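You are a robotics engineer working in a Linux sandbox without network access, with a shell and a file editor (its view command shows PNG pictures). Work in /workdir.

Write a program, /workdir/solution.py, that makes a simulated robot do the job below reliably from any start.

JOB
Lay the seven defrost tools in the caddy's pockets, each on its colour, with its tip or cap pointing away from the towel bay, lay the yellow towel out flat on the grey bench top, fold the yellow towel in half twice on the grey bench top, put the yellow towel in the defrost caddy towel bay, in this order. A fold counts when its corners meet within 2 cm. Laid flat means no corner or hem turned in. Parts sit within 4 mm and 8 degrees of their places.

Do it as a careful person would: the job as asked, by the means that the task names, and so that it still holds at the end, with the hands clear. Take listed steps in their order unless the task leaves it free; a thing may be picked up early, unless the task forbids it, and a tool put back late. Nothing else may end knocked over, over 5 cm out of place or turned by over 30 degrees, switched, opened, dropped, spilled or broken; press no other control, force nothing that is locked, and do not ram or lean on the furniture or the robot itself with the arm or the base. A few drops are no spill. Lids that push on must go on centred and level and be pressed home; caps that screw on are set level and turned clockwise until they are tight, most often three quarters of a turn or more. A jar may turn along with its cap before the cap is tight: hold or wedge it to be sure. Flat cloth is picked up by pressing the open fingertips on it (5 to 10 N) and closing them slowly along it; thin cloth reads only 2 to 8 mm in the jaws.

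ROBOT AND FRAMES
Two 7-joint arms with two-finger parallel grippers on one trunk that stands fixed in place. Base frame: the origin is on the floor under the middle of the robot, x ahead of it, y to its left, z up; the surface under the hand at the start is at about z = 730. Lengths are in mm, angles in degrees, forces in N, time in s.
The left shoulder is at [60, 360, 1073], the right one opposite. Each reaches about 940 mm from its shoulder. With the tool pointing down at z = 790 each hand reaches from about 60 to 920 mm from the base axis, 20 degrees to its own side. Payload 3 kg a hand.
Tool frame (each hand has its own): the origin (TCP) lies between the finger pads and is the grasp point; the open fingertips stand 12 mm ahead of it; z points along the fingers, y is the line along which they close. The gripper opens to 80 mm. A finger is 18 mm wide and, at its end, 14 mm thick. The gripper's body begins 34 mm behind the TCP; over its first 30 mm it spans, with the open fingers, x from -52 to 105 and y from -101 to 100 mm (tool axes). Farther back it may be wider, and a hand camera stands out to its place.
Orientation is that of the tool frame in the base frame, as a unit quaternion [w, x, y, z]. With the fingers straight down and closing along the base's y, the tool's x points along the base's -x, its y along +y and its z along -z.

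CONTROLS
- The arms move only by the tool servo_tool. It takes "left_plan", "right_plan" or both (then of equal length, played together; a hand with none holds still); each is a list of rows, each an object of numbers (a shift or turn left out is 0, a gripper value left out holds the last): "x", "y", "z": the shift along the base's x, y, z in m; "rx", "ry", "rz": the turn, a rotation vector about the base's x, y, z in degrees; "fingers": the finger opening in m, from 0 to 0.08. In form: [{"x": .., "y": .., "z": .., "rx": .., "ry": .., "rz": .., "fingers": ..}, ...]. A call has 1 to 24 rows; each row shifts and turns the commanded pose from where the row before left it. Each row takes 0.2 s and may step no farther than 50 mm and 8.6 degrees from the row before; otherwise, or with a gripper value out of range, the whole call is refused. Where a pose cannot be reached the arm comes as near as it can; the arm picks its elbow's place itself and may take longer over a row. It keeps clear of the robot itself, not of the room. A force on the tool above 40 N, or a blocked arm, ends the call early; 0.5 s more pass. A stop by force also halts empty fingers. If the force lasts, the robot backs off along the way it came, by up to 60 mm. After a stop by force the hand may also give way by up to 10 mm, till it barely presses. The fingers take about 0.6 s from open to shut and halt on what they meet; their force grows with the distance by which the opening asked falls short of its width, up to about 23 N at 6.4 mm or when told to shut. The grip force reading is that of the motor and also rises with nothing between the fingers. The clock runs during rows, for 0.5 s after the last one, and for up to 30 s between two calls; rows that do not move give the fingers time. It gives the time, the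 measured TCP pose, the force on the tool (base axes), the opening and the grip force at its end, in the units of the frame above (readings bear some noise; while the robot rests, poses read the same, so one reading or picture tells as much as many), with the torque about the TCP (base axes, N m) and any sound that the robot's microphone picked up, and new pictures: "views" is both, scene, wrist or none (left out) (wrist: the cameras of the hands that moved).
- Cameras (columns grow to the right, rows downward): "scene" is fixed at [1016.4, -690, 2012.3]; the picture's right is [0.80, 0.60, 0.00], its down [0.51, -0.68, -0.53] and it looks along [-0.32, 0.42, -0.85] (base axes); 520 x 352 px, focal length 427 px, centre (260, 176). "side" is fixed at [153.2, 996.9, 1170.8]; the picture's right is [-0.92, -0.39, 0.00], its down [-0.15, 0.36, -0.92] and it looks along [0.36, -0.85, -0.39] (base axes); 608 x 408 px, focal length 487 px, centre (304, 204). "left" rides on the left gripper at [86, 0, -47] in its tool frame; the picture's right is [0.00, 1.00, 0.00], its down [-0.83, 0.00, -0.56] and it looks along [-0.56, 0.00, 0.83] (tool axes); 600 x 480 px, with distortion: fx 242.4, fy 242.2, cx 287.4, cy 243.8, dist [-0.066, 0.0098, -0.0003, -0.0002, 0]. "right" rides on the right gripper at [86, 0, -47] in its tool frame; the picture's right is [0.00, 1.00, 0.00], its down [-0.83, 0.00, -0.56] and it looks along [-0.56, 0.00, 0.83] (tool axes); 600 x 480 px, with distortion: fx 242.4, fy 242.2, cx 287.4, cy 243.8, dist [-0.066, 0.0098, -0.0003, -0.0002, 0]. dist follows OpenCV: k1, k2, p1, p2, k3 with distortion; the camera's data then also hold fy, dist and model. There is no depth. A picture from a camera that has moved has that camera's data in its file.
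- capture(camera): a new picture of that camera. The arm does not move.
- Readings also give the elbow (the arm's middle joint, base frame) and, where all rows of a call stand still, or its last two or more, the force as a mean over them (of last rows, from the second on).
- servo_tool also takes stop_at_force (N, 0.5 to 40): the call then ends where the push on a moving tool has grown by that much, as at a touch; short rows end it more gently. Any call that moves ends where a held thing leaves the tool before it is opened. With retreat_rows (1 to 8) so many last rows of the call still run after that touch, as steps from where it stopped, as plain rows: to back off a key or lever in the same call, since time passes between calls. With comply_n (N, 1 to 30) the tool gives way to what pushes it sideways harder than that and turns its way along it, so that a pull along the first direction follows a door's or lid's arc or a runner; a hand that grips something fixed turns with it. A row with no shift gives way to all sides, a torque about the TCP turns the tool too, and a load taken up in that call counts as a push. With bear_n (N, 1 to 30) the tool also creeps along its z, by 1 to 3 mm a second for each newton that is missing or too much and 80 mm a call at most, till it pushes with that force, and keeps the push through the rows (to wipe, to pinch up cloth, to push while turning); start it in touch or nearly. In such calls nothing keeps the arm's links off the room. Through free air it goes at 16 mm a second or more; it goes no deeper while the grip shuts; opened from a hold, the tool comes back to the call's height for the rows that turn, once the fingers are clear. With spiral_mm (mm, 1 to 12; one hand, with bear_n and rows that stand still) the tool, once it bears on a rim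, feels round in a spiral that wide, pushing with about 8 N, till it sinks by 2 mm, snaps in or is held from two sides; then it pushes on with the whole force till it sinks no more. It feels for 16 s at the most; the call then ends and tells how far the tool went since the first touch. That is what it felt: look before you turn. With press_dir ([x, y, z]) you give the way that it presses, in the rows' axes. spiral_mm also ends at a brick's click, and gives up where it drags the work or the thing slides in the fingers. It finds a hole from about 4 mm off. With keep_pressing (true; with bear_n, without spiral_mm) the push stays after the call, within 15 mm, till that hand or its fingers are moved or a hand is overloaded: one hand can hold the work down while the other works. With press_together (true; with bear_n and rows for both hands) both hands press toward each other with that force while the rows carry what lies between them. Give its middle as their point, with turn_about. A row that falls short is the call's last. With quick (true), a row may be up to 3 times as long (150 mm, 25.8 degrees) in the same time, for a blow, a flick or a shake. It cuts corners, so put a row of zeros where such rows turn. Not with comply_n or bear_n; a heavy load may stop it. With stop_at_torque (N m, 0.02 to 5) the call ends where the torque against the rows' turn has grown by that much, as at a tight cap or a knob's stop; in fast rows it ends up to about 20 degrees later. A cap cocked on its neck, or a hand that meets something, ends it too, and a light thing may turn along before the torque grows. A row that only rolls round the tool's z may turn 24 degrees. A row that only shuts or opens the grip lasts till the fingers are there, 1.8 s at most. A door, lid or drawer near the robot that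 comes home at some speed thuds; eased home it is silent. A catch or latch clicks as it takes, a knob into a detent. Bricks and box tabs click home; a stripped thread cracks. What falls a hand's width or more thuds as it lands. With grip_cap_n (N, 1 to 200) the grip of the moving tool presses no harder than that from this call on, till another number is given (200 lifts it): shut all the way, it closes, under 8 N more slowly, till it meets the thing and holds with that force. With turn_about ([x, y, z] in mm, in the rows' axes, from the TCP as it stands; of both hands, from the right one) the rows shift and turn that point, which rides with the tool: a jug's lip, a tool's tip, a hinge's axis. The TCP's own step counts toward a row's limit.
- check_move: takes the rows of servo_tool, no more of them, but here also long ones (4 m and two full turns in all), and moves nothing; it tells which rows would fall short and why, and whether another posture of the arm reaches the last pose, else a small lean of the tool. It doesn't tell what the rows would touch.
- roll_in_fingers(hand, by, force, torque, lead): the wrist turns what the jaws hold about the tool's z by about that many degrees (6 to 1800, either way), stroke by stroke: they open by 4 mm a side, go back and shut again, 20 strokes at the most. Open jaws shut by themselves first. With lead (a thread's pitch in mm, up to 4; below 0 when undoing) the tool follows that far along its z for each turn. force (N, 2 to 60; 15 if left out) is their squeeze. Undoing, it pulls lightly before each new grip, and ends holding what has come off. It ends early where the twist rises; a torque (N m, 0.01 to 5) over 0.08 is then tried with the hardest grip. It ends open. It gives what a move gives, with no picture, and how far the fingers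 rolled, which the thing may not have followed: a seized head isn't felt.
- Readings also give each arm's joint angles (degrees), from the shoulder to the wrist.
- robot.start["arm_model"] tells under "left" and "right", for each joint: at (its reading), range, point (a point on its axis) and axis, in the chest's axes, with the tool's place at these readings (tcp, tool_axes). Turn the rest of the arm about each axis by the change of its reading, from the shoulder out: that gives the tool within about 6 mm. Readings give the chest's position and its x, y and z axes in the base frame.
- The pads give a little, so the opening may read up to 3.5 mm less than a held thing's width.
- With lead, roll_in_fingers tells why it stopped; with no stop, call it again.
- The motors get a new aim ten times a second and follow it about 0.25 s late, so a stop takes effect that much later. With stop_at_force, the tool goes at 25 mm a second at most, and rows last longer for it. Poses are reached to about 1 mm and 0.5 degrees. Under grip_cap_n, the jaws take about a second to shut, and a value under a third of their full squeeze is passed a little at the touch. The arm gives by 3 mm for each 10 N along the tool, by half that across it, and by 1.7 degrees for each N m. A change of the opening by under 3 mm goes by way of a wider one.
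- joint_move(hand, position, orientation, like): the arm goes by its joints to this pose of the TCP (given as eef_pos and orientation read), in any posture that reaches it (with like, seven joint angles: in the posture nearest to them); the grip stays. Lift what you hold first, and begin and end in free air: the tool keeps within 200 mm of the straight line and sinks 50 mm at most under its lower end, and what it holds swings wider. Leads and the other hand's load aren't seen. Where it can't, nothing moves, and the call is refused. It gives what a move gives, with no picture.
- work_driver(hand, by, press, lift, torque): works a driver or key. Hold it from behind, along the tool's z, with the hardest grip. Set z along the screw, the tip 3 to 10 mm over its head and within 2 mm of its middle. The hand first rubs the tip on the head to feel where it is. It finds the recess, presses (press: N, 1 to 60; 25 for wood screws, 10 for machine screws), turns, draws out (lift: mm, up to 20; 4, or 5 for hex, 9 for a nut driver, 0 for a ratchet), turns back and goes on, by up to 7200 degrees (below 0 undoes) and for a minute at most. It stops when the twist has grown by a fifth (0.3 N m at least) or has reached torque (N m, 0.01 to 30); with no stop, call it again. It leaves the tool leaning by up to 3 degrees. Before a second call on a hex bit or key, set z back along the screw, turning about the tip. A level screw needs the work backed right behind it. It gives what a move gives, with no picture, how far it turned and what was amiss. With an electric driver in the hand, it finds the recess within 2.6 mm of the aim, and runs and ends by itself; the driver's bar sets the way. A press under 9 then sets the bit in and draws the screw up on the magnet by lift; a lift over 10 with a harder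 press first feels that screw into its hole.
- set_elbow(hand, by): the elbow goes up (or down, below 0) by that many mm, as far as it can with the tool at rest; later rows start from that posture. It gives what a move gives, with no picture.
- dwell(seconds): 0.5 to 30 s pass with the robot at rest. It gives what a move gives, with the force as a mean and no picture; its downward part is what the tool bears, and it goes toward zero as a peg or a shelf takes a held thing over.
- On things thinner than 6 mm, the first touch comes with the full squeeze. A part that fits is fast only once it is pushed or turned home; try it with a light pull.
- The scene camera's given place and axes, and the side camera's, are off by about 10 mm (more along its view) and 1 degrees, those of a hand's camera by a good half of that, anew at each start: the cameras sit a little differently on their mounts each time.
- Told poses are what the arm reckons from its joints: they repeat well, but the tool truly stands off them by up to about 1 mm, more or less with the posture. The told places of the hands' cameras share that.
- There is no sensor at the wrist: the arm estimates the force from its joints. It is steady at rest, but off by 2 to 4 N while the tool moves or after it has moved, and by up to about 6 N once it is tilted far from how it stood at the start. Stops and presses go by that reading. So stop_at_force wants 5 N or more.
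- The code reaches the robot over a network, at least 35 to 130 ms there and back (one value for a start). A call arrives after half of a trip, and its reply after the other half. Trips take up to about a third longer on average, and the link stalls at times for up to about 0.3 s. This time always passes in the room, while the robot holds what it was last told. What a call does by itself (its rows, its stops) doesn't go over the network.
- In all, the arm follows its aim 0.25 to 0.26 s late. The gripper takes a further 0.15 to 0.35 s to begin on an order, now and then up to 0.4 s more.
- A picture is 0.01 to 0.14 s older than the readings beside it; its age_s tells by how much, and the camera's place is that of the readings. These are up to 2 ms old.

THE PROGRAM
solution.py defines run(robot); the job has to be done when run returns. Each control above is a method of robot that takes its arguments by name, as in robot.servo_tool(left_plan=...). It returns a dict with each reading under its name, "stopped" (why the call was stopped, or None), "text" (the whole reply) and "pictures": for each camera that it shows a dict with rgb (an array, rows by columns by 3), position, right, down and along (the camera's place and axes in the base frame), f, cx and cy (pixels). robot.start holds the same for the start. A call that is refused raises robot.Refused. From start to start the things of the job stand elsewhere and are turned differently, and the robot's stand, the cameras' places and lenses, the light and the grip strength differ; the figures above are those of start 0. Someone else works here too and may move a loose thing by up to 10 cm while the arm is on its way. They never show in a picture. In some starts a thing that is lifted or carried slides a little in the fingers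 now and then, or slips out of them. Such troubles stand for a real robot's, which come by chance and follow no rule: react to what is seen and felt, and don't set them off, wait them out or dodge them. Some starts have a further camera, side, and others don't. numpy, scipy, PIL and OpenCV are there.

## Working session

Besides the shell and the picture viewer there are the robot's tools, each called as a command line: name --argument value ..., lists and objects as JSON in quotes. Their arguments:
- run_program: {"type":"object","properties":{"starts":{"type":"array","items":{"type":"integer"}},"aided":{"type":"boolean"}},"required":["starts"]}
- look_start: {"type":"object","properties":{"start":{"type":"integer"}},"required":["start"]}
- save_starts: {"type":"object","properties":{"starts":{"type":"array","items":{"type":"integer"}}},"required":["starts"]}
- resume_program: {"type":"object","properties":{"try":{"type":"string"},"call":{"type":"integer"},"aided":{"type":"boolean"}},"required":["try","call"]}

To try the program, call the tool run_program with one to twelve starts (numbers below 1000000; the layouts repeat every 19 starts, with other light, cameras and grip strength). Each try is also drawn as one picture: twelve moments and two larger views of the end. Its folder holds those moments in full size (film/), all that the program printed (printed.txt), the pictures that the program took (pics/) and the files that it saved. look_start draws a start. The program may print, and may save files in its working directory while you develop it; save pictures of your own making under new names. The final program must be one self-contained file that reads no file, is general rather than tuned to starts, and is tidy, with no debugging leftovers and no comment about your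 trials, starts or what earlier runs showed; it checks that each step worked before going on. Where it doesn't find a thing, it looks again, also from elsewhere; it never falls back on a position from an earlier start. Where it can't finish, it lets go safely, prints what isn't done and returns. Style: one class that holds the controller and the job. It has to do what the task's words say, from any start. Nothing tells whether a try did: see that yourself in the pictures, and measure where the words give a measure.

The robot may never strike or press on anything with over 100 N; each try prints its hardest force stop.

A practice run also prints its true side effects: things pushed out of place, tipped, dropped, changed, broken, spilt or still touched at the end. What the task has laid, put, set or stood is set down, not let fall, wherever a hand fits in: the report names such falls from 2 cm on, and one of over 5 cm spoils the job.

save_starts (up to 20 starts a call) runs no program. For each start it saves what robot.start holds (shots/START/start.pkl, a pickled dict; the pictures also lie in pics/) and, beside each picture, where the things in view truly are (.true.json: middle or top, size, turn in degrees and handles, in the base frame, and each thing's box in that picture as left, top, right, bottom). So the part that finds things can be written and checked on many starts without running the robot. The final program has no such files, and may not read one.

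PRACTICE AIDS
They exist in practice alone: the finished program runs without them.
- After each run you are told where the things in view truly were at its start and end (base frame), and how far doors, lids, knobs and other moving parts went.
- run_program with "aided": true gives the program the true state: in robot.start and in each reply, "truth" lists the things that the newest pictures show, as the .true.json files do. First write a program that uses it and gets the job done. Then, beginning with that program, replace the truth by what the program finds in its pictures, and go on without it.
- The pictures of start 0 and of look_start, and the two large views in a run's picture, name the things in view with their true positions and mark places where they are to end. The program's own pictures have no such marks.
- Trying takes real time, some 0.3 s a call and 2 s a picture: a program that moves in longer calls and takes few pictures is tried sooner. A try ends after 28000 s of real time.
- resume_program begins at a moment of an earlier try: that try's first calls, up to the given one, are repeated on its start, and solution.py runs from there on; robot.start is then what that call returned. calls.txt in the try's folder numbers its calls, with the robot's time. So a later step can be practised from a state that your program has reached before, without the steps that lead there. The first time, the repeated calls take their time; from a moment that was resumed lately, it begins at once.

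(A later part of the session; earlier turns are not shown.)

```bash
cd /workdir; cat dev/core.py; cat dev/init.py; cat dev/build.py
```

```text
"""Packs the defrost caddy: seven tools into their pockets, then the towel, laid flat and folded twice."""
from contextlib import suppress

import cv2
import numpy as np
from scipy.optimize import least_squares
from scipy.spatial.transform import Rotation

HANDS = ("left", "right")
SHOULDER = {"left": np.array([60.0, 360.0, 1073.0]), "right": np.array([60.0, -360.0, 1073.0])}
# How far a hand can turn about the vertical, counted from the line from its shoulder.
WRIST_TURN = {"left": (-198.0, 108.0), "right": (-108.0, 198.0)}
REACH, TUCKED = 700.0, 195.0  # most and least from shoulder to wrist
TIP = 12.0  # fingertips ahead of the TCP
CAMERA_AT = np.array([86.0, 0.0, -47.0])
CAMERA_LEAN = 34.2
UP = np.array([0.0, 0.0, 1.0])
BENCH = 730.0

TOWEL_LONG, TOWEL_SHORT, CLOTH = 400.0, 300.0, 4.0
HEM_GRIP = (14.0, 28.0)  # a long hem is pinched this far in from the hem and from the side
# The way of the hands in a fold: the share of the distance gone, and the height as a share of that distance.
FOLD_ARCH = ((0.06, 0.1), (0.2, 0.22), (0.4, 0.31), (0.6, 0.32), (0.8, 0.23), (0.94, 0.09), (1.0, 0.0))
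# The least and the most that the outline measures after each fold.
FOLDED_SIZE = {1: ((390.0, 143.0), (420.0, 163.0)), 2: ((190.0, 143.0), (214.0, 170.0))}
#TOOLCONST


class Trouble(Exception):
    """A step did not go as planned."""


def turn(axis, degrees):
    """Rotation matrix about an axis, given as a letter or a vector."""
    axis = np.eye(3)["xyz".index(axis)] if isinstance(axis, str) else unit(axis)
    return Rotation.from_rotvec(axis * np.radians(degrees)).as_matrix()


def down(yaw=0.0, pitch=0.0):
    """Hand pointing down; its camera looks toward yaw, and more steeply with a positive pitch."""
    return turn("z", yaw) @ turn("y", pitch) @ np.diag([-1.0, 1.0, -1.0])


def unit(v):
    v = np.asarray(v, float)
    return v / max(np.linalg.norm(v), 1e-9)


def heading(v):
    return float(np.degrees(np.arctan2(v[1], v[0])))


def toward(degrees):
    return np.array([np.cos(np.radians(degrees)), np.sin(np.radians(degrees))])


def wrap(degrees, period=360.0):
    return (degrees + period / 2) % period - period / 2


def at(xy, z):
    return np.array([xy[0], xy[1], z], float)


def cross2(a, b):
    return a[..., 0] * b[..., 1] - a[..., 1] * b[..., 0]


def angle_between(a, b):
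    return float(np.degrees(np.arccos(np.clip(unit(a) @ unit(b), -1, 1))))
#SHAPES


class DefrostJob:
    def __init__(self, robot):
        self.robot = robot
        self.state = robot.start
        self.mount = {hand: np.zeros(6) for hand in HANDS}
        self.caddy = None
        #INIT

    # ------------------------------------------------------------------ arms

    def position(self, hand):
        return np.array(self.state[hand + "_eef_pos"], float)

    def rotation(self, hand):
        w, x, y, z = self.state[hand + "_orientation"]
        return Rotation.from_quat([x, y, z, w]).as_matrix()

    def opening(self, hand):
        return self.state[hand + "_opening"]

    def force(self, hand):
        return np.array(self.state[hand + "_contact_force"], float)

    @staticmethod
    def stretch(hand, position, rotation):
        """Distance from the shoulder to the wrist with the tool at this pose."""
        axis = rotation[:, 2]
        offset = position - 207.0 * axis - SHOULDER[hand]
        along = offset @ axis
        return float(np.hypot(along, np.linalg.norm(offset - along * axis) - 88.0))

    def within_reach(self, hand, position, rotation, most=40.0):
        """The rotation, leant toward the shoulder or away from it by as much as the arm needs."""
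        axis = np.cross(position - SHOULDER[hand], UP)
        way = 1.0 if self.stretch(hand, position, rotation) > REACH else -1.0
        for lean in np.arange(0.0, most + 1.0, 2.0):
            leant = turn(axis, way * lean) @ rotation
            if TUCKED <= self.stretch(hand, position, leant) <= REACH:
                break
        return leant

    @staticmethod
    def wrist_turn(hand, position, yaw):
        """The wrist's turn for this yaw, taken in the 360 degrees around the middle of its range."""
        middle = sum(WRIST_TURN[hand]) / 2
        return middle + wrap(yaw - heading(position[:2] - SHOULDER[hand][:2]) - middle)

    def wrist_room(self, hand, position, yaw):
        low, high = WRIST_TURN[hand]
        value = self.wrist_turn(hand, position, yaw)
        return min(value - low, high - value)

    def unwind(self, hand, position, rotation):
        """Splits a rotation into a lean and a yaw that does not jump within the wrist's range."""
        swing = np.cross(-UP, rotation[:, 2])
        lean = unit(swing) * np.arccos(np.clip(-rotation[2, 2], -1, 1))
        upright = Rotation.from_rotvec(-lean).as_matrix() @ rotation
        yaw = heading(-upright[:, 0])
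        return lean, self.wrist_turn(hand, position, yaw) + heading(position - SHOULDER[hand])

    def between(self, hand, start, end, share):
        """A pose on the way between two, turning the way that the wrist can."""
        (lean0, yaw0), (lean1, yaw1) = self.unwind(hand, *start), self.unwind(hand, *end)
        lean = Rotation.from_rotvec(lean0 + (lean1 - lean0) * share).as_matrix()
        return start[0] + (end[0] - start[0]) * share, lean @ down(yaw0 + (yaw1 - yaw0) * share)

    def servo(self, **arguments):
        self.state = self.robot.servo_tool(**arguments)
        return self.state["stopped"]

    def travel(self, paths, step=45.0, fingers=None, settle=0, **options):
        """Moves one or both hands through lists of (position, rotation); returns why it stopped, if it did."""
        poses = {hand: (self.position(hand), self.rotation(hand)) for hand in paths}
        plans = {hand: [] for hand in paths}
        for index in range(len(next(iter(paths.values())))):
            ends, count = {}, 1
            for hand, path in paths.items():
                position, rotation = path[index]
                ends[hand] = (np.asarray(position, float), poses[hand][1] if rotation is None else rotation)
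                if rotation is not None and self.stretch(hand, *ends[hand]) < TUCKED - 15.0:
                    raise Trouble(f"a place is too near the {hand} shoulder")
                (lean0, yaw0), (lean1, yaw1) = self.unwind(hand, *poses[hand]), self.unwind(hand, *ends[hand])
                swing = np.degrees(np.linalg.norm(lean1 - lean0))
                degrees = min(swing + abs(yaw1 - yaw0), 1.25 * np.hypot(swing, yaw1 - yaw0))
                distance = np.linalg.norm(ends[hand][0] - poses[hand][0])
                count = max(count, int(np.ceil(max(distance / step, degrees / 8.3))))
            for hand in paths:
                before = poses[hand]
                for row in range(1, count + 1):
                    after = self.between(hand, poses[hand], ends[hand], row / count)
                    spin = Rotation.from_matrix(after[1] @ before[1].T).as_rotvec(degrees=True)
                    spin *= min(1.0, 8.55 / max(np.linalg.norm(spin), 1e-9))
                    values = np.concatenate([(after[0] - before[0]) / 1000.0, spin])
                    plans[hand].append(dict(zip(("x", "y", "z", "rx", "ry", "rz"), values.tolist())))
                    before = after
            poses = ends
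        for plan in plans.values():
            plan.extend({} for _ in range(settle))
            if fingers is not None:
                plan[0]["fingers"] = float(np.clip(fingers, 0.0, 80.0)) / 1000.0
        for first in range(0, len(next(iter(plans.values()))), 24):
            stopped = self.servo(**{hand + "_plan": plan[first:first + 24] for hand, plan in plans.items()}, **options)
            if stopped:
                return stopped
        return None

    def follow(self, paths, tolerance=12.0, **options):
        """Like travel, but a stop or a pose that is not reached is trouble."""
        for _ in range(2):
            stopped = self.travel(paths, **options)
            if stopped:
                raise Trouble(stopped)
            short = [hand for hand, path in paths.items() if np.linalg.norm(self.position(hand) - path[-1][0]) > tolerance]
            if not short:
                return
            if any(np.linalg.norm(self.force(hand)) > 12.0 for hand in paths):
                break
            paths = {hand: path[-1:] for hand, path in paths.items()}
        raise Trouble(f"the {short[0]} hand did not get to its place")

    def move(self, hand, position, rotation=None, **options):
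        self.follow({hand: [(position, rotation)]}, **options)

    def hop(self, hand, position, rotation, clearance=130.0, **options):
        """Goes to a pose by way of a safe height over the bench."""
        here, path = self.position(hand), []
        level = BENCH + clearance
        if np.linalg.norm((position - here)[:2]) > 25.0 or angle_between(rotation[:, 1], self.rotation(hand)[:, 1]) > 10:
            if here[2] < level - 5.0:
                path.append((at(here, level), self.within_reach(hand, at(here, level), self.rotation(hand))))
            if position[2] < level - 5.0:
                path.append((at(position, level), self.within_reach(hand, at(position, level), rotation)))
        self.follow({hand: path + [(position, rotation)]}, **options)

    def set_fingers(self, hands, width, **options):
        return self.servo(**{hand + "_plan": [{"fingers": float(width) / 1000.0}] for hand in hands}, **options)

    def bearing(self, hand):
        """The first joint's angle when the arm points straight at its hand."""
        return heading(self.position(hand) - SHOULDER[hand]) * (-1.0 if hand == "left" else 1.0)

    def has_drifted(self, hand):
        """Whether the arm's shoulder and elbow have wandered round from their plain posture."""
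        joints = self.state[hand + "_joint angles"]
        return abs(joints[0] - self.bearing(hand)) > 50.0 or abs(joints[2]) > 50.0

    def park(self, hand):
        """Raises a hand out of the way, with the arm in its plain posture."""
        place = np.array([420.0, 440.0 if hand == "left" else -440.0, 1040.0])
        if np.linalg.norm(self.position(hand) - place) > 20.0:
            self.hop(hand, place, down(0.0), clearance=220.0, tolerance=60.0)
        if self.has_drifted(hand):
            try:
                self.state = self.robot.joint_move(hand=hand, position=place.tolist(), orientation=[0.0, 0.0, 1.0, 0.0],
                                                   like=[self.bearing(hand), 0.0, 0.0, 110.0, 0.0, 70.0, self.bearing(hand)])
            except self.robot.Refused:
                self.state = self.robot.set_elbow(hand=hand, by=200.0)

    # --------------------------------------------------------------- cameras

    def photograph(self, hand):
        """A picture of a hand's camera, with the hand's pose and opening."""
        reply = self.robot.capture(camera=hand)
        if hand + "_eef_pos" in reply:
            self.state = {**self.state, **reply}
        return self.as_view(hand, reply["pictures"][hand])

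    def as_view(self, hand, picture):
        axes = np.array([picture["right"], picture["down"], picture["along"]], float).T
        return {"hand": hand, "rgb": np.asarray(picture["rgb"]), "place": np.array(picture["position"], float),
                "axes": Rotation.from_matrix(axes).as_matrix(),
                "focal": np.array([picture["f"], picture.get("fy", picture["f"])], float),
                "centre": np.array([picture["cx"], picture["cy"]], float),
                "dist": np.array(picture.get("dist", np.zeros(5)), float),
                "tcp": self.position(hand), "tool": self.rotation(hand), "opening": self.opening(hand)}

    def camera(self, view, mount=None):
        """The camera's place and axes, corrected for how it sits on its mount."""
        mount = self.mount[view["hand"]] if mount is None else mount
        axes = view["axes"] @ Rotation.from_rotvec(mount[3:], degrees=True).as_matrix()
        return view["place"] + view["axes"] @ mount[:3], axes

    def project(self, view, points, mount=None):
        """Pixels of points in the base frame; points that the lens cannot see land far outside."""
        place, axes = self.camera(view, mount)
        local = (np.asarray(points, float) - place) @ axes
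        depth = np.maximum(local[..., 2], 1e-3)
        x, y = local[..., 0] / depth, local[..., 1] / depth
        k1, k2, p1, p2, k3 = view["dist"]
        r2 = np.minimum(x * x + y * y, 4.0)
        radial = 1 + r2 * (k1 + r2 * (k2 + r2 * k3))
        seen = np.stack([x * radial + 2 * p1 * x * y + p2 * (r2 + 2 * x * x),
                         y * radial + 2 * p2 * x * y + p1 * (r2 + 2 * y * y)], -1)
        return np.clip(seen * view["focal"] + view["centre"] - 0.5, -4000.0, 4000.0)

    def on_plane(self, view, pixels, z):
        """Where the rays through these pixels meet a level plane."""
        matrix = np.array([[view["focal"][0], 0, view["centre"][0] - 0.5],
                           [0, view["focal"][1], view["centre"][1] - 0.5], [0, 0, 1]])
        flat = cv2.undistortPoints(np.asarray(pixels, float).reshape(-1, 1, 2), matrix, view["dist"])[:, 0]
        place, axes = self.camera(view)
        rays = np.column_stack([flat, np.ones(len(flat))]) @ axes.T
        return place + rays * ((z - place[2]) / np.minimum(rays[:, 2], -0.05))[:, None]

    def unblocked(self, view):
        """Mask of the pixels that the hand's own fingers and body do not cover."""
        mask = np.full(view["rgb"].shape[:2], 255, np.uint8)
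        gap = view["opening"] / 2
        for side in (-1.0, 1.0):
            for z0, z1, inner, outer, half in ((13.0, -13.0, -1.0, 16.0, 11.0), (-11.0, -36.0, 4.0, 33.0, 13.0)):
                box = [(x, side * (gap + y), z) for x in (-half, half) for y in (inner, outer) for z in (z0, z1)]
                pixels = self.project(view, view["tcp"] + np.array(box) @ view["tool"].T)
                cv2.fillConvexPoly(mask, cv2.convexHull(np.round(pixels).astype(np.int32)), 0)
        rim = np.array([(24.0, y, -33.0) for y in np.linspace(-90.0, 90.0, 13)])
        pixels = self.project(view, view["tcp"] + rim @ view["tool"].T)
        mask[int(pixels[:, 1].min()):] = 0
        mask[:2] = mask[:, :2] = mask[:, -2:] = 0
        return cv2.erode(mask, np.ones((7, 7), np.uint8))

    def from_above(self, view, image, low, size, scale, z):
        """An image of the view, redrawn on a level plane: rows run along x and columns along y from low."""
        rows, columns = np.mgrid[0:int(size[0] / scale), 0:int(size[1] / scale)]
        points = np.stack([low[0] + rows * scale, low[1] + columns * scale, np.full(rows.shape, float(z))], -1)
        pixels = self.project(view, points).astype(np.float32)
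        return cv2.remap(image, pixels[..., 0], pixels[..., 1], cv2.INTER_LINEAR)

    def viewpoint(self, hand, target, height, yaw=0.0, pitch=20.0, ahead=16.0):
        """A pose within reach from which the target shows clear of the fingers, as steeply as may be."""
        for pitch in np.arange(pitch, -31.0, -5.0):
            rotation = down(yaw, pitch)
            back = height * np.tan(np.radians(CAMERA_LEAN - ahead - pitch))
            position = at(target[:2] - back * toward(yaw), BENCH + height) - rotation @ CAMERA_AT
            if self.stretch(hand, position, rotation) <= REACH - 10.0 and self.clears_leaflet(position, rotation):
                break
        return position, rotation

    def clears_leaflet(self, position, rotation):
        """Whether a hand at this pose keeps out of the space behind the caddy, where the leaflet stands."""
        if self.caddy is None:
            return True
        body = [(x, y, z) for x, y in ((-50, -100), (-50, 100), (105, 0)) for z in (-34, -110)] + [(-65, 0, -200)]
        x, y, z = self.from_caddy(position + np.array(body) @ rotation.T).T
        return bool(np.all((x < 180.0 + 0.33 * z) | (z > 285.0) | (np.abs(y + 55.0) > 250.0)))

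    def look(self, hand, target, height, yaw=0.0, pitch=20.0, ahead=16.0):
        if self.has_drifted(hand):
            self.park(hand)
        position, rotation = self.viewpoint(hand, np.asarray(target, float), height, yaw, pitch, ahead)
        self.hop(hand, position, rotation, fingers=80.0, tolerance=80.0, settle=1)
        return self.photograph(hand)

    def in_caddy(self, points):
        """Base coordinates of points given in the caddy's frame, whose x runs from the bay to the pockets."""
        points = np.asarray(points, float)
        size = points.shape[-1]
        return points @ turn("z", self.caddy[2])[:size, :size].T + at(self.caddy, BENCH)[:size]

    def from_caddy(self, points):
        """The caddy's coordinates of points given in the base frame."""
        size = points.shape[-1]
        return (points - at(self.caddy, BENCH)[:size]) @ turn("z", self.caddy[2])[:size, :size]
        self.tools = {}  # the last known pose of each tool
        self.held = {}  # for a hand that holds a tool, the tool's pose in it
        self.misses = 0  # grips in a row that came to nothing
import sys,os
d='/workdir/dev/'
rd=lambda n:open(d+n).read() if os.path.exists(d+n) else ''
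s=rd('core.py').replace('#TOOLCONST\n',rd('toolconst.py')).replace('#SHAPES\n',rd('shapes.py')).replace('        #INIT\n',rd('init.py'))
for n in ('see.py','seetools.py','tools.py','cloth.py','fold.py','main.py'):
    if rd(n): s+='\n'+rd(n)
open(d+'job.py','w').write(s)
if len(sys.argv)>1: open('/workdir/solution.py','w').write(s)
```

```bash
cd /workdir; cat dev/cloth.py
```

```text
    # ----------------------------------------------------- seeing the towel

    def towel_outline(self, view, z):
        """The towel's outline on the bench, a point per mm, and whether all of it is in sight."""
        rgb = cv2.GaussianBlur(view["rgb"].astype(np.float32), (0, 0), 0.8)
        red, green, blue = rgb[..., 0], rgb[..., 1], rgb[..., 2]
        yellow = (np.minimum(red, 1.15 * green) - blue) / (np.maximum(red, green) + 14.0)
        yellow[green < 0.45 * red] = 0.0
        low, size, scale = np.array([150.0, -1150.0]), (1000.0, 1600.0), 1.5
        sight = self.from_above(view, self.unblocked(view), low, size, scale, z) > 250
        mask = (self.from_above(view, yellow, low, size, scale, z) > 0.36) & sight
        pockets = self.in_caddy([(30, -150), (185, -150), (185, 150), (30, 150)])
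        mask = mask.astype(np.uint8)
        cv2.fillConvexPoly(mask, np.round((pockets - low)[:, ::-1] / scale).astype(np.int32), 0)
        mask = cv2.morphologyEx(mask, cv2.MORPH_CLOSE, np.ones((5, 5), np.uint8))
        contours, _ = cv2.findContours(mask, cv2.RETR_EXTERNAL, cv2.CHAIN_APPROX_NONE)
        contour = max(contours, key=cv2.contourArea, default=None)
        if contour is None or cv2.contourArea(contour) * scale ** 2 < 5000.0:
            return None, False
        cells = contour[:, 0, ::-1]
        whole = bool(cv2.erode(sight.astype(np.uint8), np.ones((5, 5), np.uint8))[cells[:, 0], cells[:, 1]].all())
        points = low + cells * scale
        if cross2(points, np.roll(points, -1, 0)).sum() < 0:
            points = points[::-1]
        points = sum(np.roll(points, shift, 0) for shift in (-1, 0, 1)) / 3
        points = np.vstack([points, points[:1]])
        run = np.concatenate([[0.0], np.cumsum(np.linalg.norm(np.diff(points, axis=0), axis=1))])
        marks = np.arange(0.0, run[-1], 1.0)
        return np.column_stack([np.interp(marks, run, points[:, axis]) for axis in (0, 1)]), whole

    @staticmethod
    def corners_of(outline):
        """The outline's convex corners: place, the two legs, the angle and how far the legs run straight."""
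        count = len(outline)
        before, after = np.roll(outline, 24, 0) - outline, np.roll(outline, -24, 0) - outline
        angles = np.degrees(np.arctan2(cross2(after, before), (after * before).sum(1))) % 360
        corners = []
        for index in np.flatnonzero(angles < 132):
            if np.argmin(angles[(index + np.arange(-22, 23)) % count]) != 22:
                continue
            legs, bases, runs = [], [], []
            for way in (1, -1):
                points = outline[(index + way * np.arange(8, min(420, count // 2))) % count]
                near = points[:32]
                leg = np.linalg.svd(near - near.mean(0), full_matrices=False)[2][0]
                leg = leg * np.sign(leg @ (near[-1] - near[0]))
                astray = np.abs(cross2(leg, points - near.mean(0))) > 2.2 + 0.07 * np.arange(len(points))
                legs.append(leg)
                bases.append(near.mean(0))
                runs.append(8 + (int(np.argmax(astray)) if astray.any() else len(points)))
            place, sine, blunt = outline[index], cross2(legs[0], legs[1]), 20.0
            if sine > 0.3 and min(runs) > 38:
                meet = bases[0] + legs[0] * cross2(bases[1] - bases[0], legs[1]) / sine
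                blunt = float(np.linalg.norm(meet - place))
            if blunt < 7.0:
                place = meet
            else:
                legs = [unit(outline[(index + way * 40) % count] - place) for way in (1, -1)]
            angle = angle_between(*legs)
            corners.append({"at": place, "legs": legs, "runs": runs, "angle": angle, "inward": unit(legs[0] + legs[1]),
                            "square": bool(abs(angle - 90) < 13 and blunt < 7.0)})
        return corners

    def see_towel(self, view, z):
        """What a view shows of the towel, whose top is at this height."""
        outline, whole = self.towel_outline(view, z)
        if outline is None:
            return None
        return {"outline": outline, "whole": whole, "corners": self.corners_of(outline), "view": view,
                "share": cross2(outline, np.roll(outline, -1, 0)).sum() / (2 * TOWEL_LONG * TOWEL_SHORT),
                "centre": (outline.min(0) + outline.max(0)) / 2}

    def find_towel(self, expected, lowest=430.0, layers=1):
        """Looks at the towel from above until all of it is in sight; if it is not there, searches the bench."""
        for place in (expected, (600.0, -350.0), (550.0, -700.0), (800.0, -400.0), (480.0, -50.0)):
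            for height in (lowest, lowest + 50.0, lowest + 100.0):
                towel = self.see_towel(self.look("right", place, height), BENCH + CLOTH * layers)
                if towel is None:
                    break
                if towel["whole"]:
                    return towel
                place = towel["centre"]
        raise Trouble("the towel was not found")

    @staticmethod
    def depth_in(towel, xy):
        """How far a point lies inside the towel's outline."""
        return cv2.pointPolygonTest(towel["outline"].astype(np.float32), (float(xy[0]), float(xy[1])), True)

    @staticmethod
    def rectangle_of(towel):
        """The best rectangle round the towel: its corners, its sides (long first) and how far the outline falls inside."""
        outline = towel["outline"]
        box = cv2.boxPoints(cv2.minAreaRect(outline.astype(np.float32))).astype(float)
        sides = np.linalg.norm(box - np.roll(box, -1, 0), axis=1)[:2]
        corner_gap = max(np.linalg.norm(outline - corner, axis=1).min() for corner in box)
        inside = np.min([np.abs(cross2(unit(box[(k + 1) % 4] - box[k]), outline - box[k])) for k in range(4)], axis=0)
        return box, np.sort(sides)[::-1], max(corner_gap, inside.max())

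    def is_flat(self, towel):
        _, sides, fault = self.rectangle_of(towel)
        square = sum(corner["square"] for corner in towel["corners"])
        return (square == 4 and fault < 14.0 and towel["share"] > 0.945
                and sides[0] > TOWEL_LONG - 12 and sides[1] > TOWEL_SHORT - 12)

    # --------------------------------------------------- handling the towel

    def cloth_area(self):
        """Where the towel is worked: x of the near edge, and y of the side toward the caddy."""
        corners = self.in_caddy([(-175, -135), (175, -135)])
        return self.caddy[0] - 205.0, corners[:, 1].min() - 75.0

    def press(self, hands, newtons):
        for _ in range(5):
            self.servo(**{hand + "_plan": [{}] * 3 for hand in hands}, bear_n=newtons)
            if all(self.force(hand)[2] > newtons - 2.5 for hand in hands):
                return

    def pinch(self, grips, width, layers, newtons, roll=0.0):
        """Presses the open fingertips on the cloth and shuts them; returns the hands that got nothing.

        Each grip is (xy, yaw, inward); a roll lowers the finger that is on the outer side.
        """
        poses = {}
        for hand, (xy, yaw, inward) in grips.items():
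            place = at(xy, BENCH + TIP + CLOTH * layers + 3.0)
            rotation = self.within_reach(hand, place, turn(np.cross(at(inward, 0.0), UP), roll) @ down(yaw), most=16.0)
            poses[hand] = (place - at(TIP * rotation[:2, 2], 0.0), rotation)
            self.hop(hand, poses[hand][0] + 40.0 * UP, rotation, clearance=150.0, fingers=width)
        self.follow({hand: [(place + 16.0 * UP, None)] for hand, (place, _) in poses.items()}, step=25.0)
        self.travel({hand: [pose] for hand, pose in poses.items()}, step=5.0, stop_at_force=8.0)
        self.press(grips, newtons)
        rows = [{"fingers": width / 2000.0}, {"fingers": 0.0}]
        if self.servo(**{hand + "_plan": rows for hand in grips}, bear_n=newtons):
            self.servo(**{hand + "_plan": [{}, {"fingers": 0.0}] for hand in grips}, bear_n=newtons - 2.0)
        self.travel({hand: [(self.position(hand) + 14.0 * UP, None)] for hand in grips}, step=7.0, fingers=0.0, settle=1)
        return [hand for hand in grips if not 1.0 < self.opening(hand) < 30.0]

    def take(self, grips, width=46.0):
        """Pinches a single layer with each of these hands, trying again farther in where a hand got nothing."""
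        missing = list(grips)
        for deeper, newtons in ((0.0, 8.0), (4.0, 9.0), (10.0, 10.0)):
            missing = self.pinch({hand: (xy + deeper * inward, yaw, inward) for hand, (xy, yaw, inward) in grips.items()
                                  if hand in missing}, width, 1, newtons)
            if not missing:
                return
        raise Trouble("the towel could not be pinched")

    def carry(self, paths, step=28.0, **options):
        """Moves hands that hold the cloth, leaning them where the reach needs it and keeping their bodies off the bench."""
        def pose(hand, place, rotation):
            rotation = self.within_reach(hand, place, rotation)
            body = np.array([(x, y, -34.0) for x in (-52.0, 105.0) for y in (-100.0, 100.0)]) @ rotation[2]
            return at(place, max(place[2], BENCH + 8.0 - body.min())), rotation

        self.follow({hand: [pose(hand, *mark) for mark in path] for hand, path in paths.items()},
                    step=step, tolerance=40.0, **options)
        if any(self.opening(hand) < 1.0 for hand in paths):
            raise Trouble("the towel slipped from the fingers")

    def let_go(self, hands, width=50.0):
        self.set_fingers(hands, width)
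        self.travel({hand: [(self.position(hand) + 30.0 * UP, None), (self.position(hand) + 120.0 * UP, None)]
                     for hand in hands}, step=40.0)

    def corner_grip(self, hand, corner, final, end):
        """A pinch astride the corner's bisector, and the yaw at which that bisector points along final."""
        yaw, change = heading(corner["inward"]), wrap(final - heading(corner["inward"]))
        low, high = WRIST_TURN[hand]
        swing = heading(end - SHOULDER[hand][:2]) - heading(corner["at"] - SHOULDER[hand][:2])

        def room(option):
            first = self.wrist_turn(hand, corner["at"], option)
            last = first + change - swing
            return min(first - low, high - first, last - low, high - last)

        yaw = max((yaw, yaw + 180.0), key=room)
        return (corner["at"] + 35.0 * corner["inward"], yaw, corner["inward"]), yaw + change

    def can_pinch(self, hand, xy):
        near, _ = self.cloth_area()
        place = at(xy, BENCH + TIP)
        return (self.stretch(hand, place, self.within_reach(hand, place, down(), most=14.0)) <= REACH
                and np.linalg.norm(xy - SHOULDER[hand][:2]) > 250.0 and xy[0] > near - 5.0 and self.from_caddy(xy)[1] < -170.0)

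    def can_take(self, hand, corner):
        return self.can_pinch(hand, corner["at"] + 30.0 * corner["inward"])

    def draw_out(self, towel, tip):
        """Hangs the towel from one point and lays it down lengthwise, so that its farthest corner trails."""
        near, side = self.cloth_area()
        x = max(near + 170.0, 480.0)
        if tip is None:
            outline = towel["outline"]
            cells = np.mgrid[outline[:, 0].min():outline[:, 0].max():8, outline[:, 1].min():outline[:, 1].max():8]
            xy = max((cell for cell in cells.reshape(2, -1).T if self.can_pinch("right", cell)),
                     key=lambda cell: self.depth_in(towel, cell), default=towel["centre"])
            yaw = final = 0.0
            if self.pinch({"right": (xy, yaw, toward(90.0))}, 46.0, 6, 8.0):
                raise Trouble("the heap could not be pinched")
        else:
            grip, final = self.corner_grip("right", tip, -90.0, np.array([x, side]))
            yaw = grip[1]
            self.take({"right": grip})
        final = final if self.wrist_room("right", np.array([x, side]), final) > 0 else final + 30.0
        self.carry({"right": [(at(self.position("right"), BENCH + 220.0), down(yaw)),
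                              (at((x, -760.0), BENCH + 510.0), down(final)),
                              (at((x, -830.0), BENCH + 500.0), down(final))]}, step=36.0, settle=3)
        self.carry({"right": [(at((x, -770.0), BENCH + 460.0), down(final)), (at((x, -370.0), BENCH + 230.0), down(final)),
                              (at((x, side - 60.0), BENCH + 45.0), down(final)),
                              (at((x, side - 30.0), BENCH + 28.0), down(final))]}, step=32.0)
        self.let_go(["right"])
        return np.array([x, side - 250.0])

    def spread(self, grips, finals, lane, span, drop, start, end, width):
        """Takes the towel with both hands, stretches it between them and lays it down while they go from start to end."""
        lanes = {"left": lane, "right": lane - span}
        self.hop("right", at(grips["right"][0], BENCH + 150.0), down(grips["right"][1]), tolerance=60.0)
        self.take(grips, width)
        sign = np.sign(end - start)
        way = [(start, drop + 25.0), (start + sign * 60.0, drop - 10.0), (end - sign * 35.0, 36.0), (end, 19.0)]
        self.carry({hand: [(self.position(hand) + 90.0 * UP, down(grips[hand][1])),
                           (at((start, lanes[hand]), BENCH + drop + 60.0), down(finals[hand]))] for hand in HANDS},
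                   settle=4)
        self.carry({hand: [(at((x, lanes[hand]), BENCH + z), down(finals[hand])) for x, z in way] for hand in HANDS},
                   step=24.0)
        self.let_go(HANDS)
        self.park("left")
        return np.array([end - sign * drop / 2, lane - span / 2])

    def spread_diagonal(self, pair):
        """Stretches the towel between two opposite corners, which leaves it doubled along that diagonal."""
        near, side = self.cloth_area()
        start, grips, finals = max(near - 100.0, 270.0), {}, {}
        for hand, corner, final, y in zip(HANDS, pair, (-90.0, 90.0), (side - 25.0, side - 450.0)):
            grips[hand], finals[hand] = self.corner_grip(hand, corner, final, np.array([start + 170.0, y]))
        span = float(np.clip(np.linalg.norm(grips["left"][0] - grips["right"][0]), 420.0, 428.0))
        return self.spread(grips, finals, side - 25.0, span, 240.0, start, max(near + 240.0, start + 300.0), 46.0)

    def spread_hem(self, pair, away):
        """Hangs the towel from a long hem and lays it flat, going away from the robot or toward it."""
        near, side = self.cloth_area()
        line = unit(pair[1]["at"] - pair[0]["at"])
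        inward = toward(heading(line) + (-90.0 if away else 90.0))
        grips, span = {}, TOWEL_LONG - 2.0 - 2 * HEM_GRIP[1]
        for hand, corner, along in zip(HANDS, pair, (line, -line)):
            depth = HEM_GRIP[0] if corner["square"] else 22.0
            grips[hand] = (corner["at"] + HEM_GRIP[1] * along + depth * inward, heading(along), inward)
            span -= 0.0 if corner["square"] else 6.0
        hem = max(near, 345.0)
        start, end = (max(hem - 50.0, 300.0), hem + 271.0) if away else (hem + 345.0, hem + 25.0)
        return self.spread(grips, {"left": -90.0, "right": 90.0}, side - 45.0, span, TOWEL_SHORT - 20.0, start, end, 44.0)

    def corner_pairs(self, towel):
        """Pairs of corners that the left and the right hand can take together, with the distance between them."""
        tips = [corner for corner in towel["corners"] if corner["angle"] < 105]
        for first in tips:
            for second in tips:
                if (first["at"][1] - second["at"][1] > 220.0 and self.can_take("left", first)
                        and self.can_take("right", second)):
                    yield (first, second), float(np.linalg.norm(first["at"] - second["at"]))

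    def long_hem(self, towel):
        """The pair of corners that most surely ends a long hem, and whether the towel lies toward the robot from it."""
        best = None
        for pair, distance in self.corner_pairs(towel):
            square = [corner for corner in pair if corner["square"]]
            if not square or not (340.0 if len(square) == 2 else 370.0) < distance < TOWEL_LONG + 14:
                continue
            line = unit(pair[1]["at"] - pair[0]["at"])
            askew = [min(angle_between(leg, line * way) for leg in corner["legs"]) for corner, way in zip(pair, (1, -1))]
            if max(askew) > 25.0:
                continue
            score = 60.0 * len(square) - sum(askew) - 0.5 * abs(distance - TOWEL_LONG)
            if best is None or score > best[0]:
                best = (score, pair, cross2(line, towel["centre"] - pair[0]["at"]) < 0)
        return best and best[1:]

    def hem_contrast(self, towel, start, end):
        """How strongly the edge of a layer shows along about this line on the towel."""
        view, shape = towel["view"], towel["outline"].astype(np.float32)
        shade = np.log(view["rgb"][..., :2].astype(np.float32).sum(2) + 10.0)
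        along, across = np.linspace(0.0, 1.0, 50)[:, None], np.arange(-26.0, 26.1, 1.0)
        normal = toward(heading(end - start) + 90.0)
        points = (start * (1 - along) + end * along)[:, None] + across[:, None] * normal
        pixels = self.project(view, np.dstack([points, np.full(points.shape[:2], BENCH + 2 * CLOTH)])).astype(np.float32)
        bends = np.diff(cv2.GaussianBlur(cv2.remap(shade, pixels[..., 0], pixels[..., 1], cv2.INTER_LINEAR), (3, 1), 0), 2)
        bends *= np.array([[cv2.pointPolygonTest(shape, tuple(point), True) > 7.0 for point in row[1:-1]] for row in points])
        columns = range(4, bends.shape[1] - 4)
        lines = (np.round(np.linspace(first, last, 50)).astype(int) for first in columns for last in columns)
        return max(np.abs(bends[np.arange(50)[:, None], line[:, None] + np.arange(-4, 5)].mean(0)).sum() for line in lines)

    def upper_ear(self, towel):
        """Of a towel doubled along its diagonal toward the robot: the upper layer's corner and the ends of the fold."""
        outline, corners = towel["outline"], [corner["at"] for corner in towel["corners"]]
        if len(corners) < 3 or not 0.41 < towel["share"] < 0.66:
            return None
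        ends = max(((a, b) for a in corners for b in corners if a[1] >= b[1]), key=lambda e: np.linalg.norm(e[0] - e[1]))
        line = unit(ends[1] - ends[0])
        normal = toward(heading(line) - 90.0)
        depths = (outline - ends[0]) @ normal
        if np.linalg.norm(ends[1] - ends[0]) < 440.0 or normal[0] > -0.8 or depths.min() < -35.0 or depths.max() < 165.0:
            return None
        ears = []
        for tip, way in zip(ends, (1.0, -1.0)):
            ideal = (ends[0] + ends[1]) / 2 + way * 70.0 * line + 240.0 * normal
            place = outline[np.argmin(np.linalg.norm(outline - ideal - 25.0 * normal, axis=1))]
            ear = min(towel["corners"], key=lambda corner: np.linalg.norm(corner["at"] - place))
            if not ear["square"] or np.linalg.norm(ear["at"] - place) > 25.0:
                ear = {"at": place, "inward": -normal}
            aim = (ideal + ear["at"]) / 2
            ears.append((self.hem_contrast(towel, aim + 0.3 * (tip - aim), aim + 0.65 * (tip - aim)), ear))
        ear = max(ears, key=lambda found: found[0])[1]
        return (ear, ends) if self.can_take("right", ear) else None

    def turn_over(self, ear, ends):
        """Opens the doubled towel like a book."""
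        normal = toward(heading(ends[1] - ends[0]) + 90.0)
        yaw = heading(normal) + 90.0
        yaw -= 180.0 if self.wrist_room("right", ear["at"], yaw) < 25.0 else 0.0
        self.take({"right": (ear["at"] + 26.0 * ear["inward"], yaw, ear["inward"])}, 44.0)
        grip = self.position("right")[:2]
        depth = normal @ (ends[0] - grip)
        arch = [(0.12, 0.25), (0.45, 0.55), (1.0, 0.7), (1.5, 0.55), (1.88, 0.25), (2.08, 0.0)]
        self.carry({"right": [(at(grip + ahead * depth * normal, BENCH + 26.0 + up * depth), down(yaw))
                              for ahead, up in arch]}, step=30.0)
        self.let_go(["right"])
        return (ends[0] + ends[1]) / 2

    def next_cloth_step(self, towel, done):
        """The step that should bring the towel nearer to lying flat, as its name and what it takes hold of."""
        share, last = towel["share"], done[-1] if done else None
        hem = self.long_hem(towel) if share > 0.67 else None
        if hem and done[-3:] != ["hem"] * 3:
            return "hem", hem
        ear = self.upper_ear(towel) if last == "diagonal" or share > 0.5 else None
        if ear and done[-2:] != ["ear"] * 2:
            return "ear", ear
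        pair, distance = max(self.corner_pairs(towel), key=lambda found: found[1], default=(None, 0.0))
        if distance > 455.0 and last != "diagonal" and (pair[1]["angle"] > 65.0 or share > 0.46):
            return "diagonal", (pair,)

        def promise(corner):
            if last == "diagonal":
                return -corner["at"][0]
            return -corner["at"][1] if last == "draw" else np.linalg.norm(corner["at"] - towel["centre"])

        tips = [corner for corner in towel["corners"] if corner["angle"] < 115 and self.can_take("right", corner)]
        if done[-4:] == ["draw"] * 4 and len(done) % 2 == 0:
            tips = [corner for corner in tips if abs(corner["at"][1] - towel["centre"][1]) < 170.0]
        return "draw", (towel, max(tips, key=lambda corner: 100.0 * corner["square"] + promise(corner), default=None))

    def lay_flat(self, expected):
        """Works the towel open: drawn out by a corner, stretched along its diagonal, opened, and laid by a long hem."""
        steps = {"draw": self.draw_out, "diagonal": self.spread_diagonal, "ear": self.turn_over, "hem": self.spread_hem}
        done = []
        for _ in range(24):
            towel = self.find_towel(expected)
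            if self.is_flat(towel) and self.lies_for_folding(towel):
                return towel
            name, arguments = self.next_cloth_step(towel, done)
            done.append(name)
            try:
                expected = steps[name](*arguments)
            except Trouble as trouble:
                print(f"While laying the towel out: {trouble}.")
                self.put_cloth_down()
        raise Trouble("the towel could not be laid flat")

    def lies_for_folding(self, towel):
        """Whether the towel's long hems run across in front of the robot, where both hands can take them."""
        corners = self.towel_corners(towel)
        near, side = self.cloth_area()
        hem = corners[0] - corners[1]
        return (np.linalg.norm(hem) > 350.0 and abs(heading(hem) - 90.0) < 10.0 and -35.0 < corners[0, 1] - side + 15.0 < 30.0
                and np.all(np.abs(corners[:2, 0] - max(near, 345.0) - 10.0) < 25.0))

    def put_cloth_down(self):
        """Lowers whatever cloth the hands still hold to the free bench and clears the hands."""
        near, side = self.cloth_area()
        holding = [hand for hand in HANDS if 1.0 < self.opening(hand) < 30.0]
        if holding:
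            span = float(np.linalg.norm(self.position("left") - self.position("right"))) if len(holding) == 2 else 0.0
            lanes = {"left": side - 110.0, "right": side - (110.0 + min(span, 400.0) if span else 330.0)}
            self.travel({hand: [(at((near + 130.0, lanes[hand]), max(self.position(hand)[2], BENCH + 100.0)), None),
                                (at((near + 130.0, lanes[hand]), BENCH + 75.0), None)] for hand in holding}, step=25.0)
        self.let_go(HANDS, 60.0)
        self.park("left")
```

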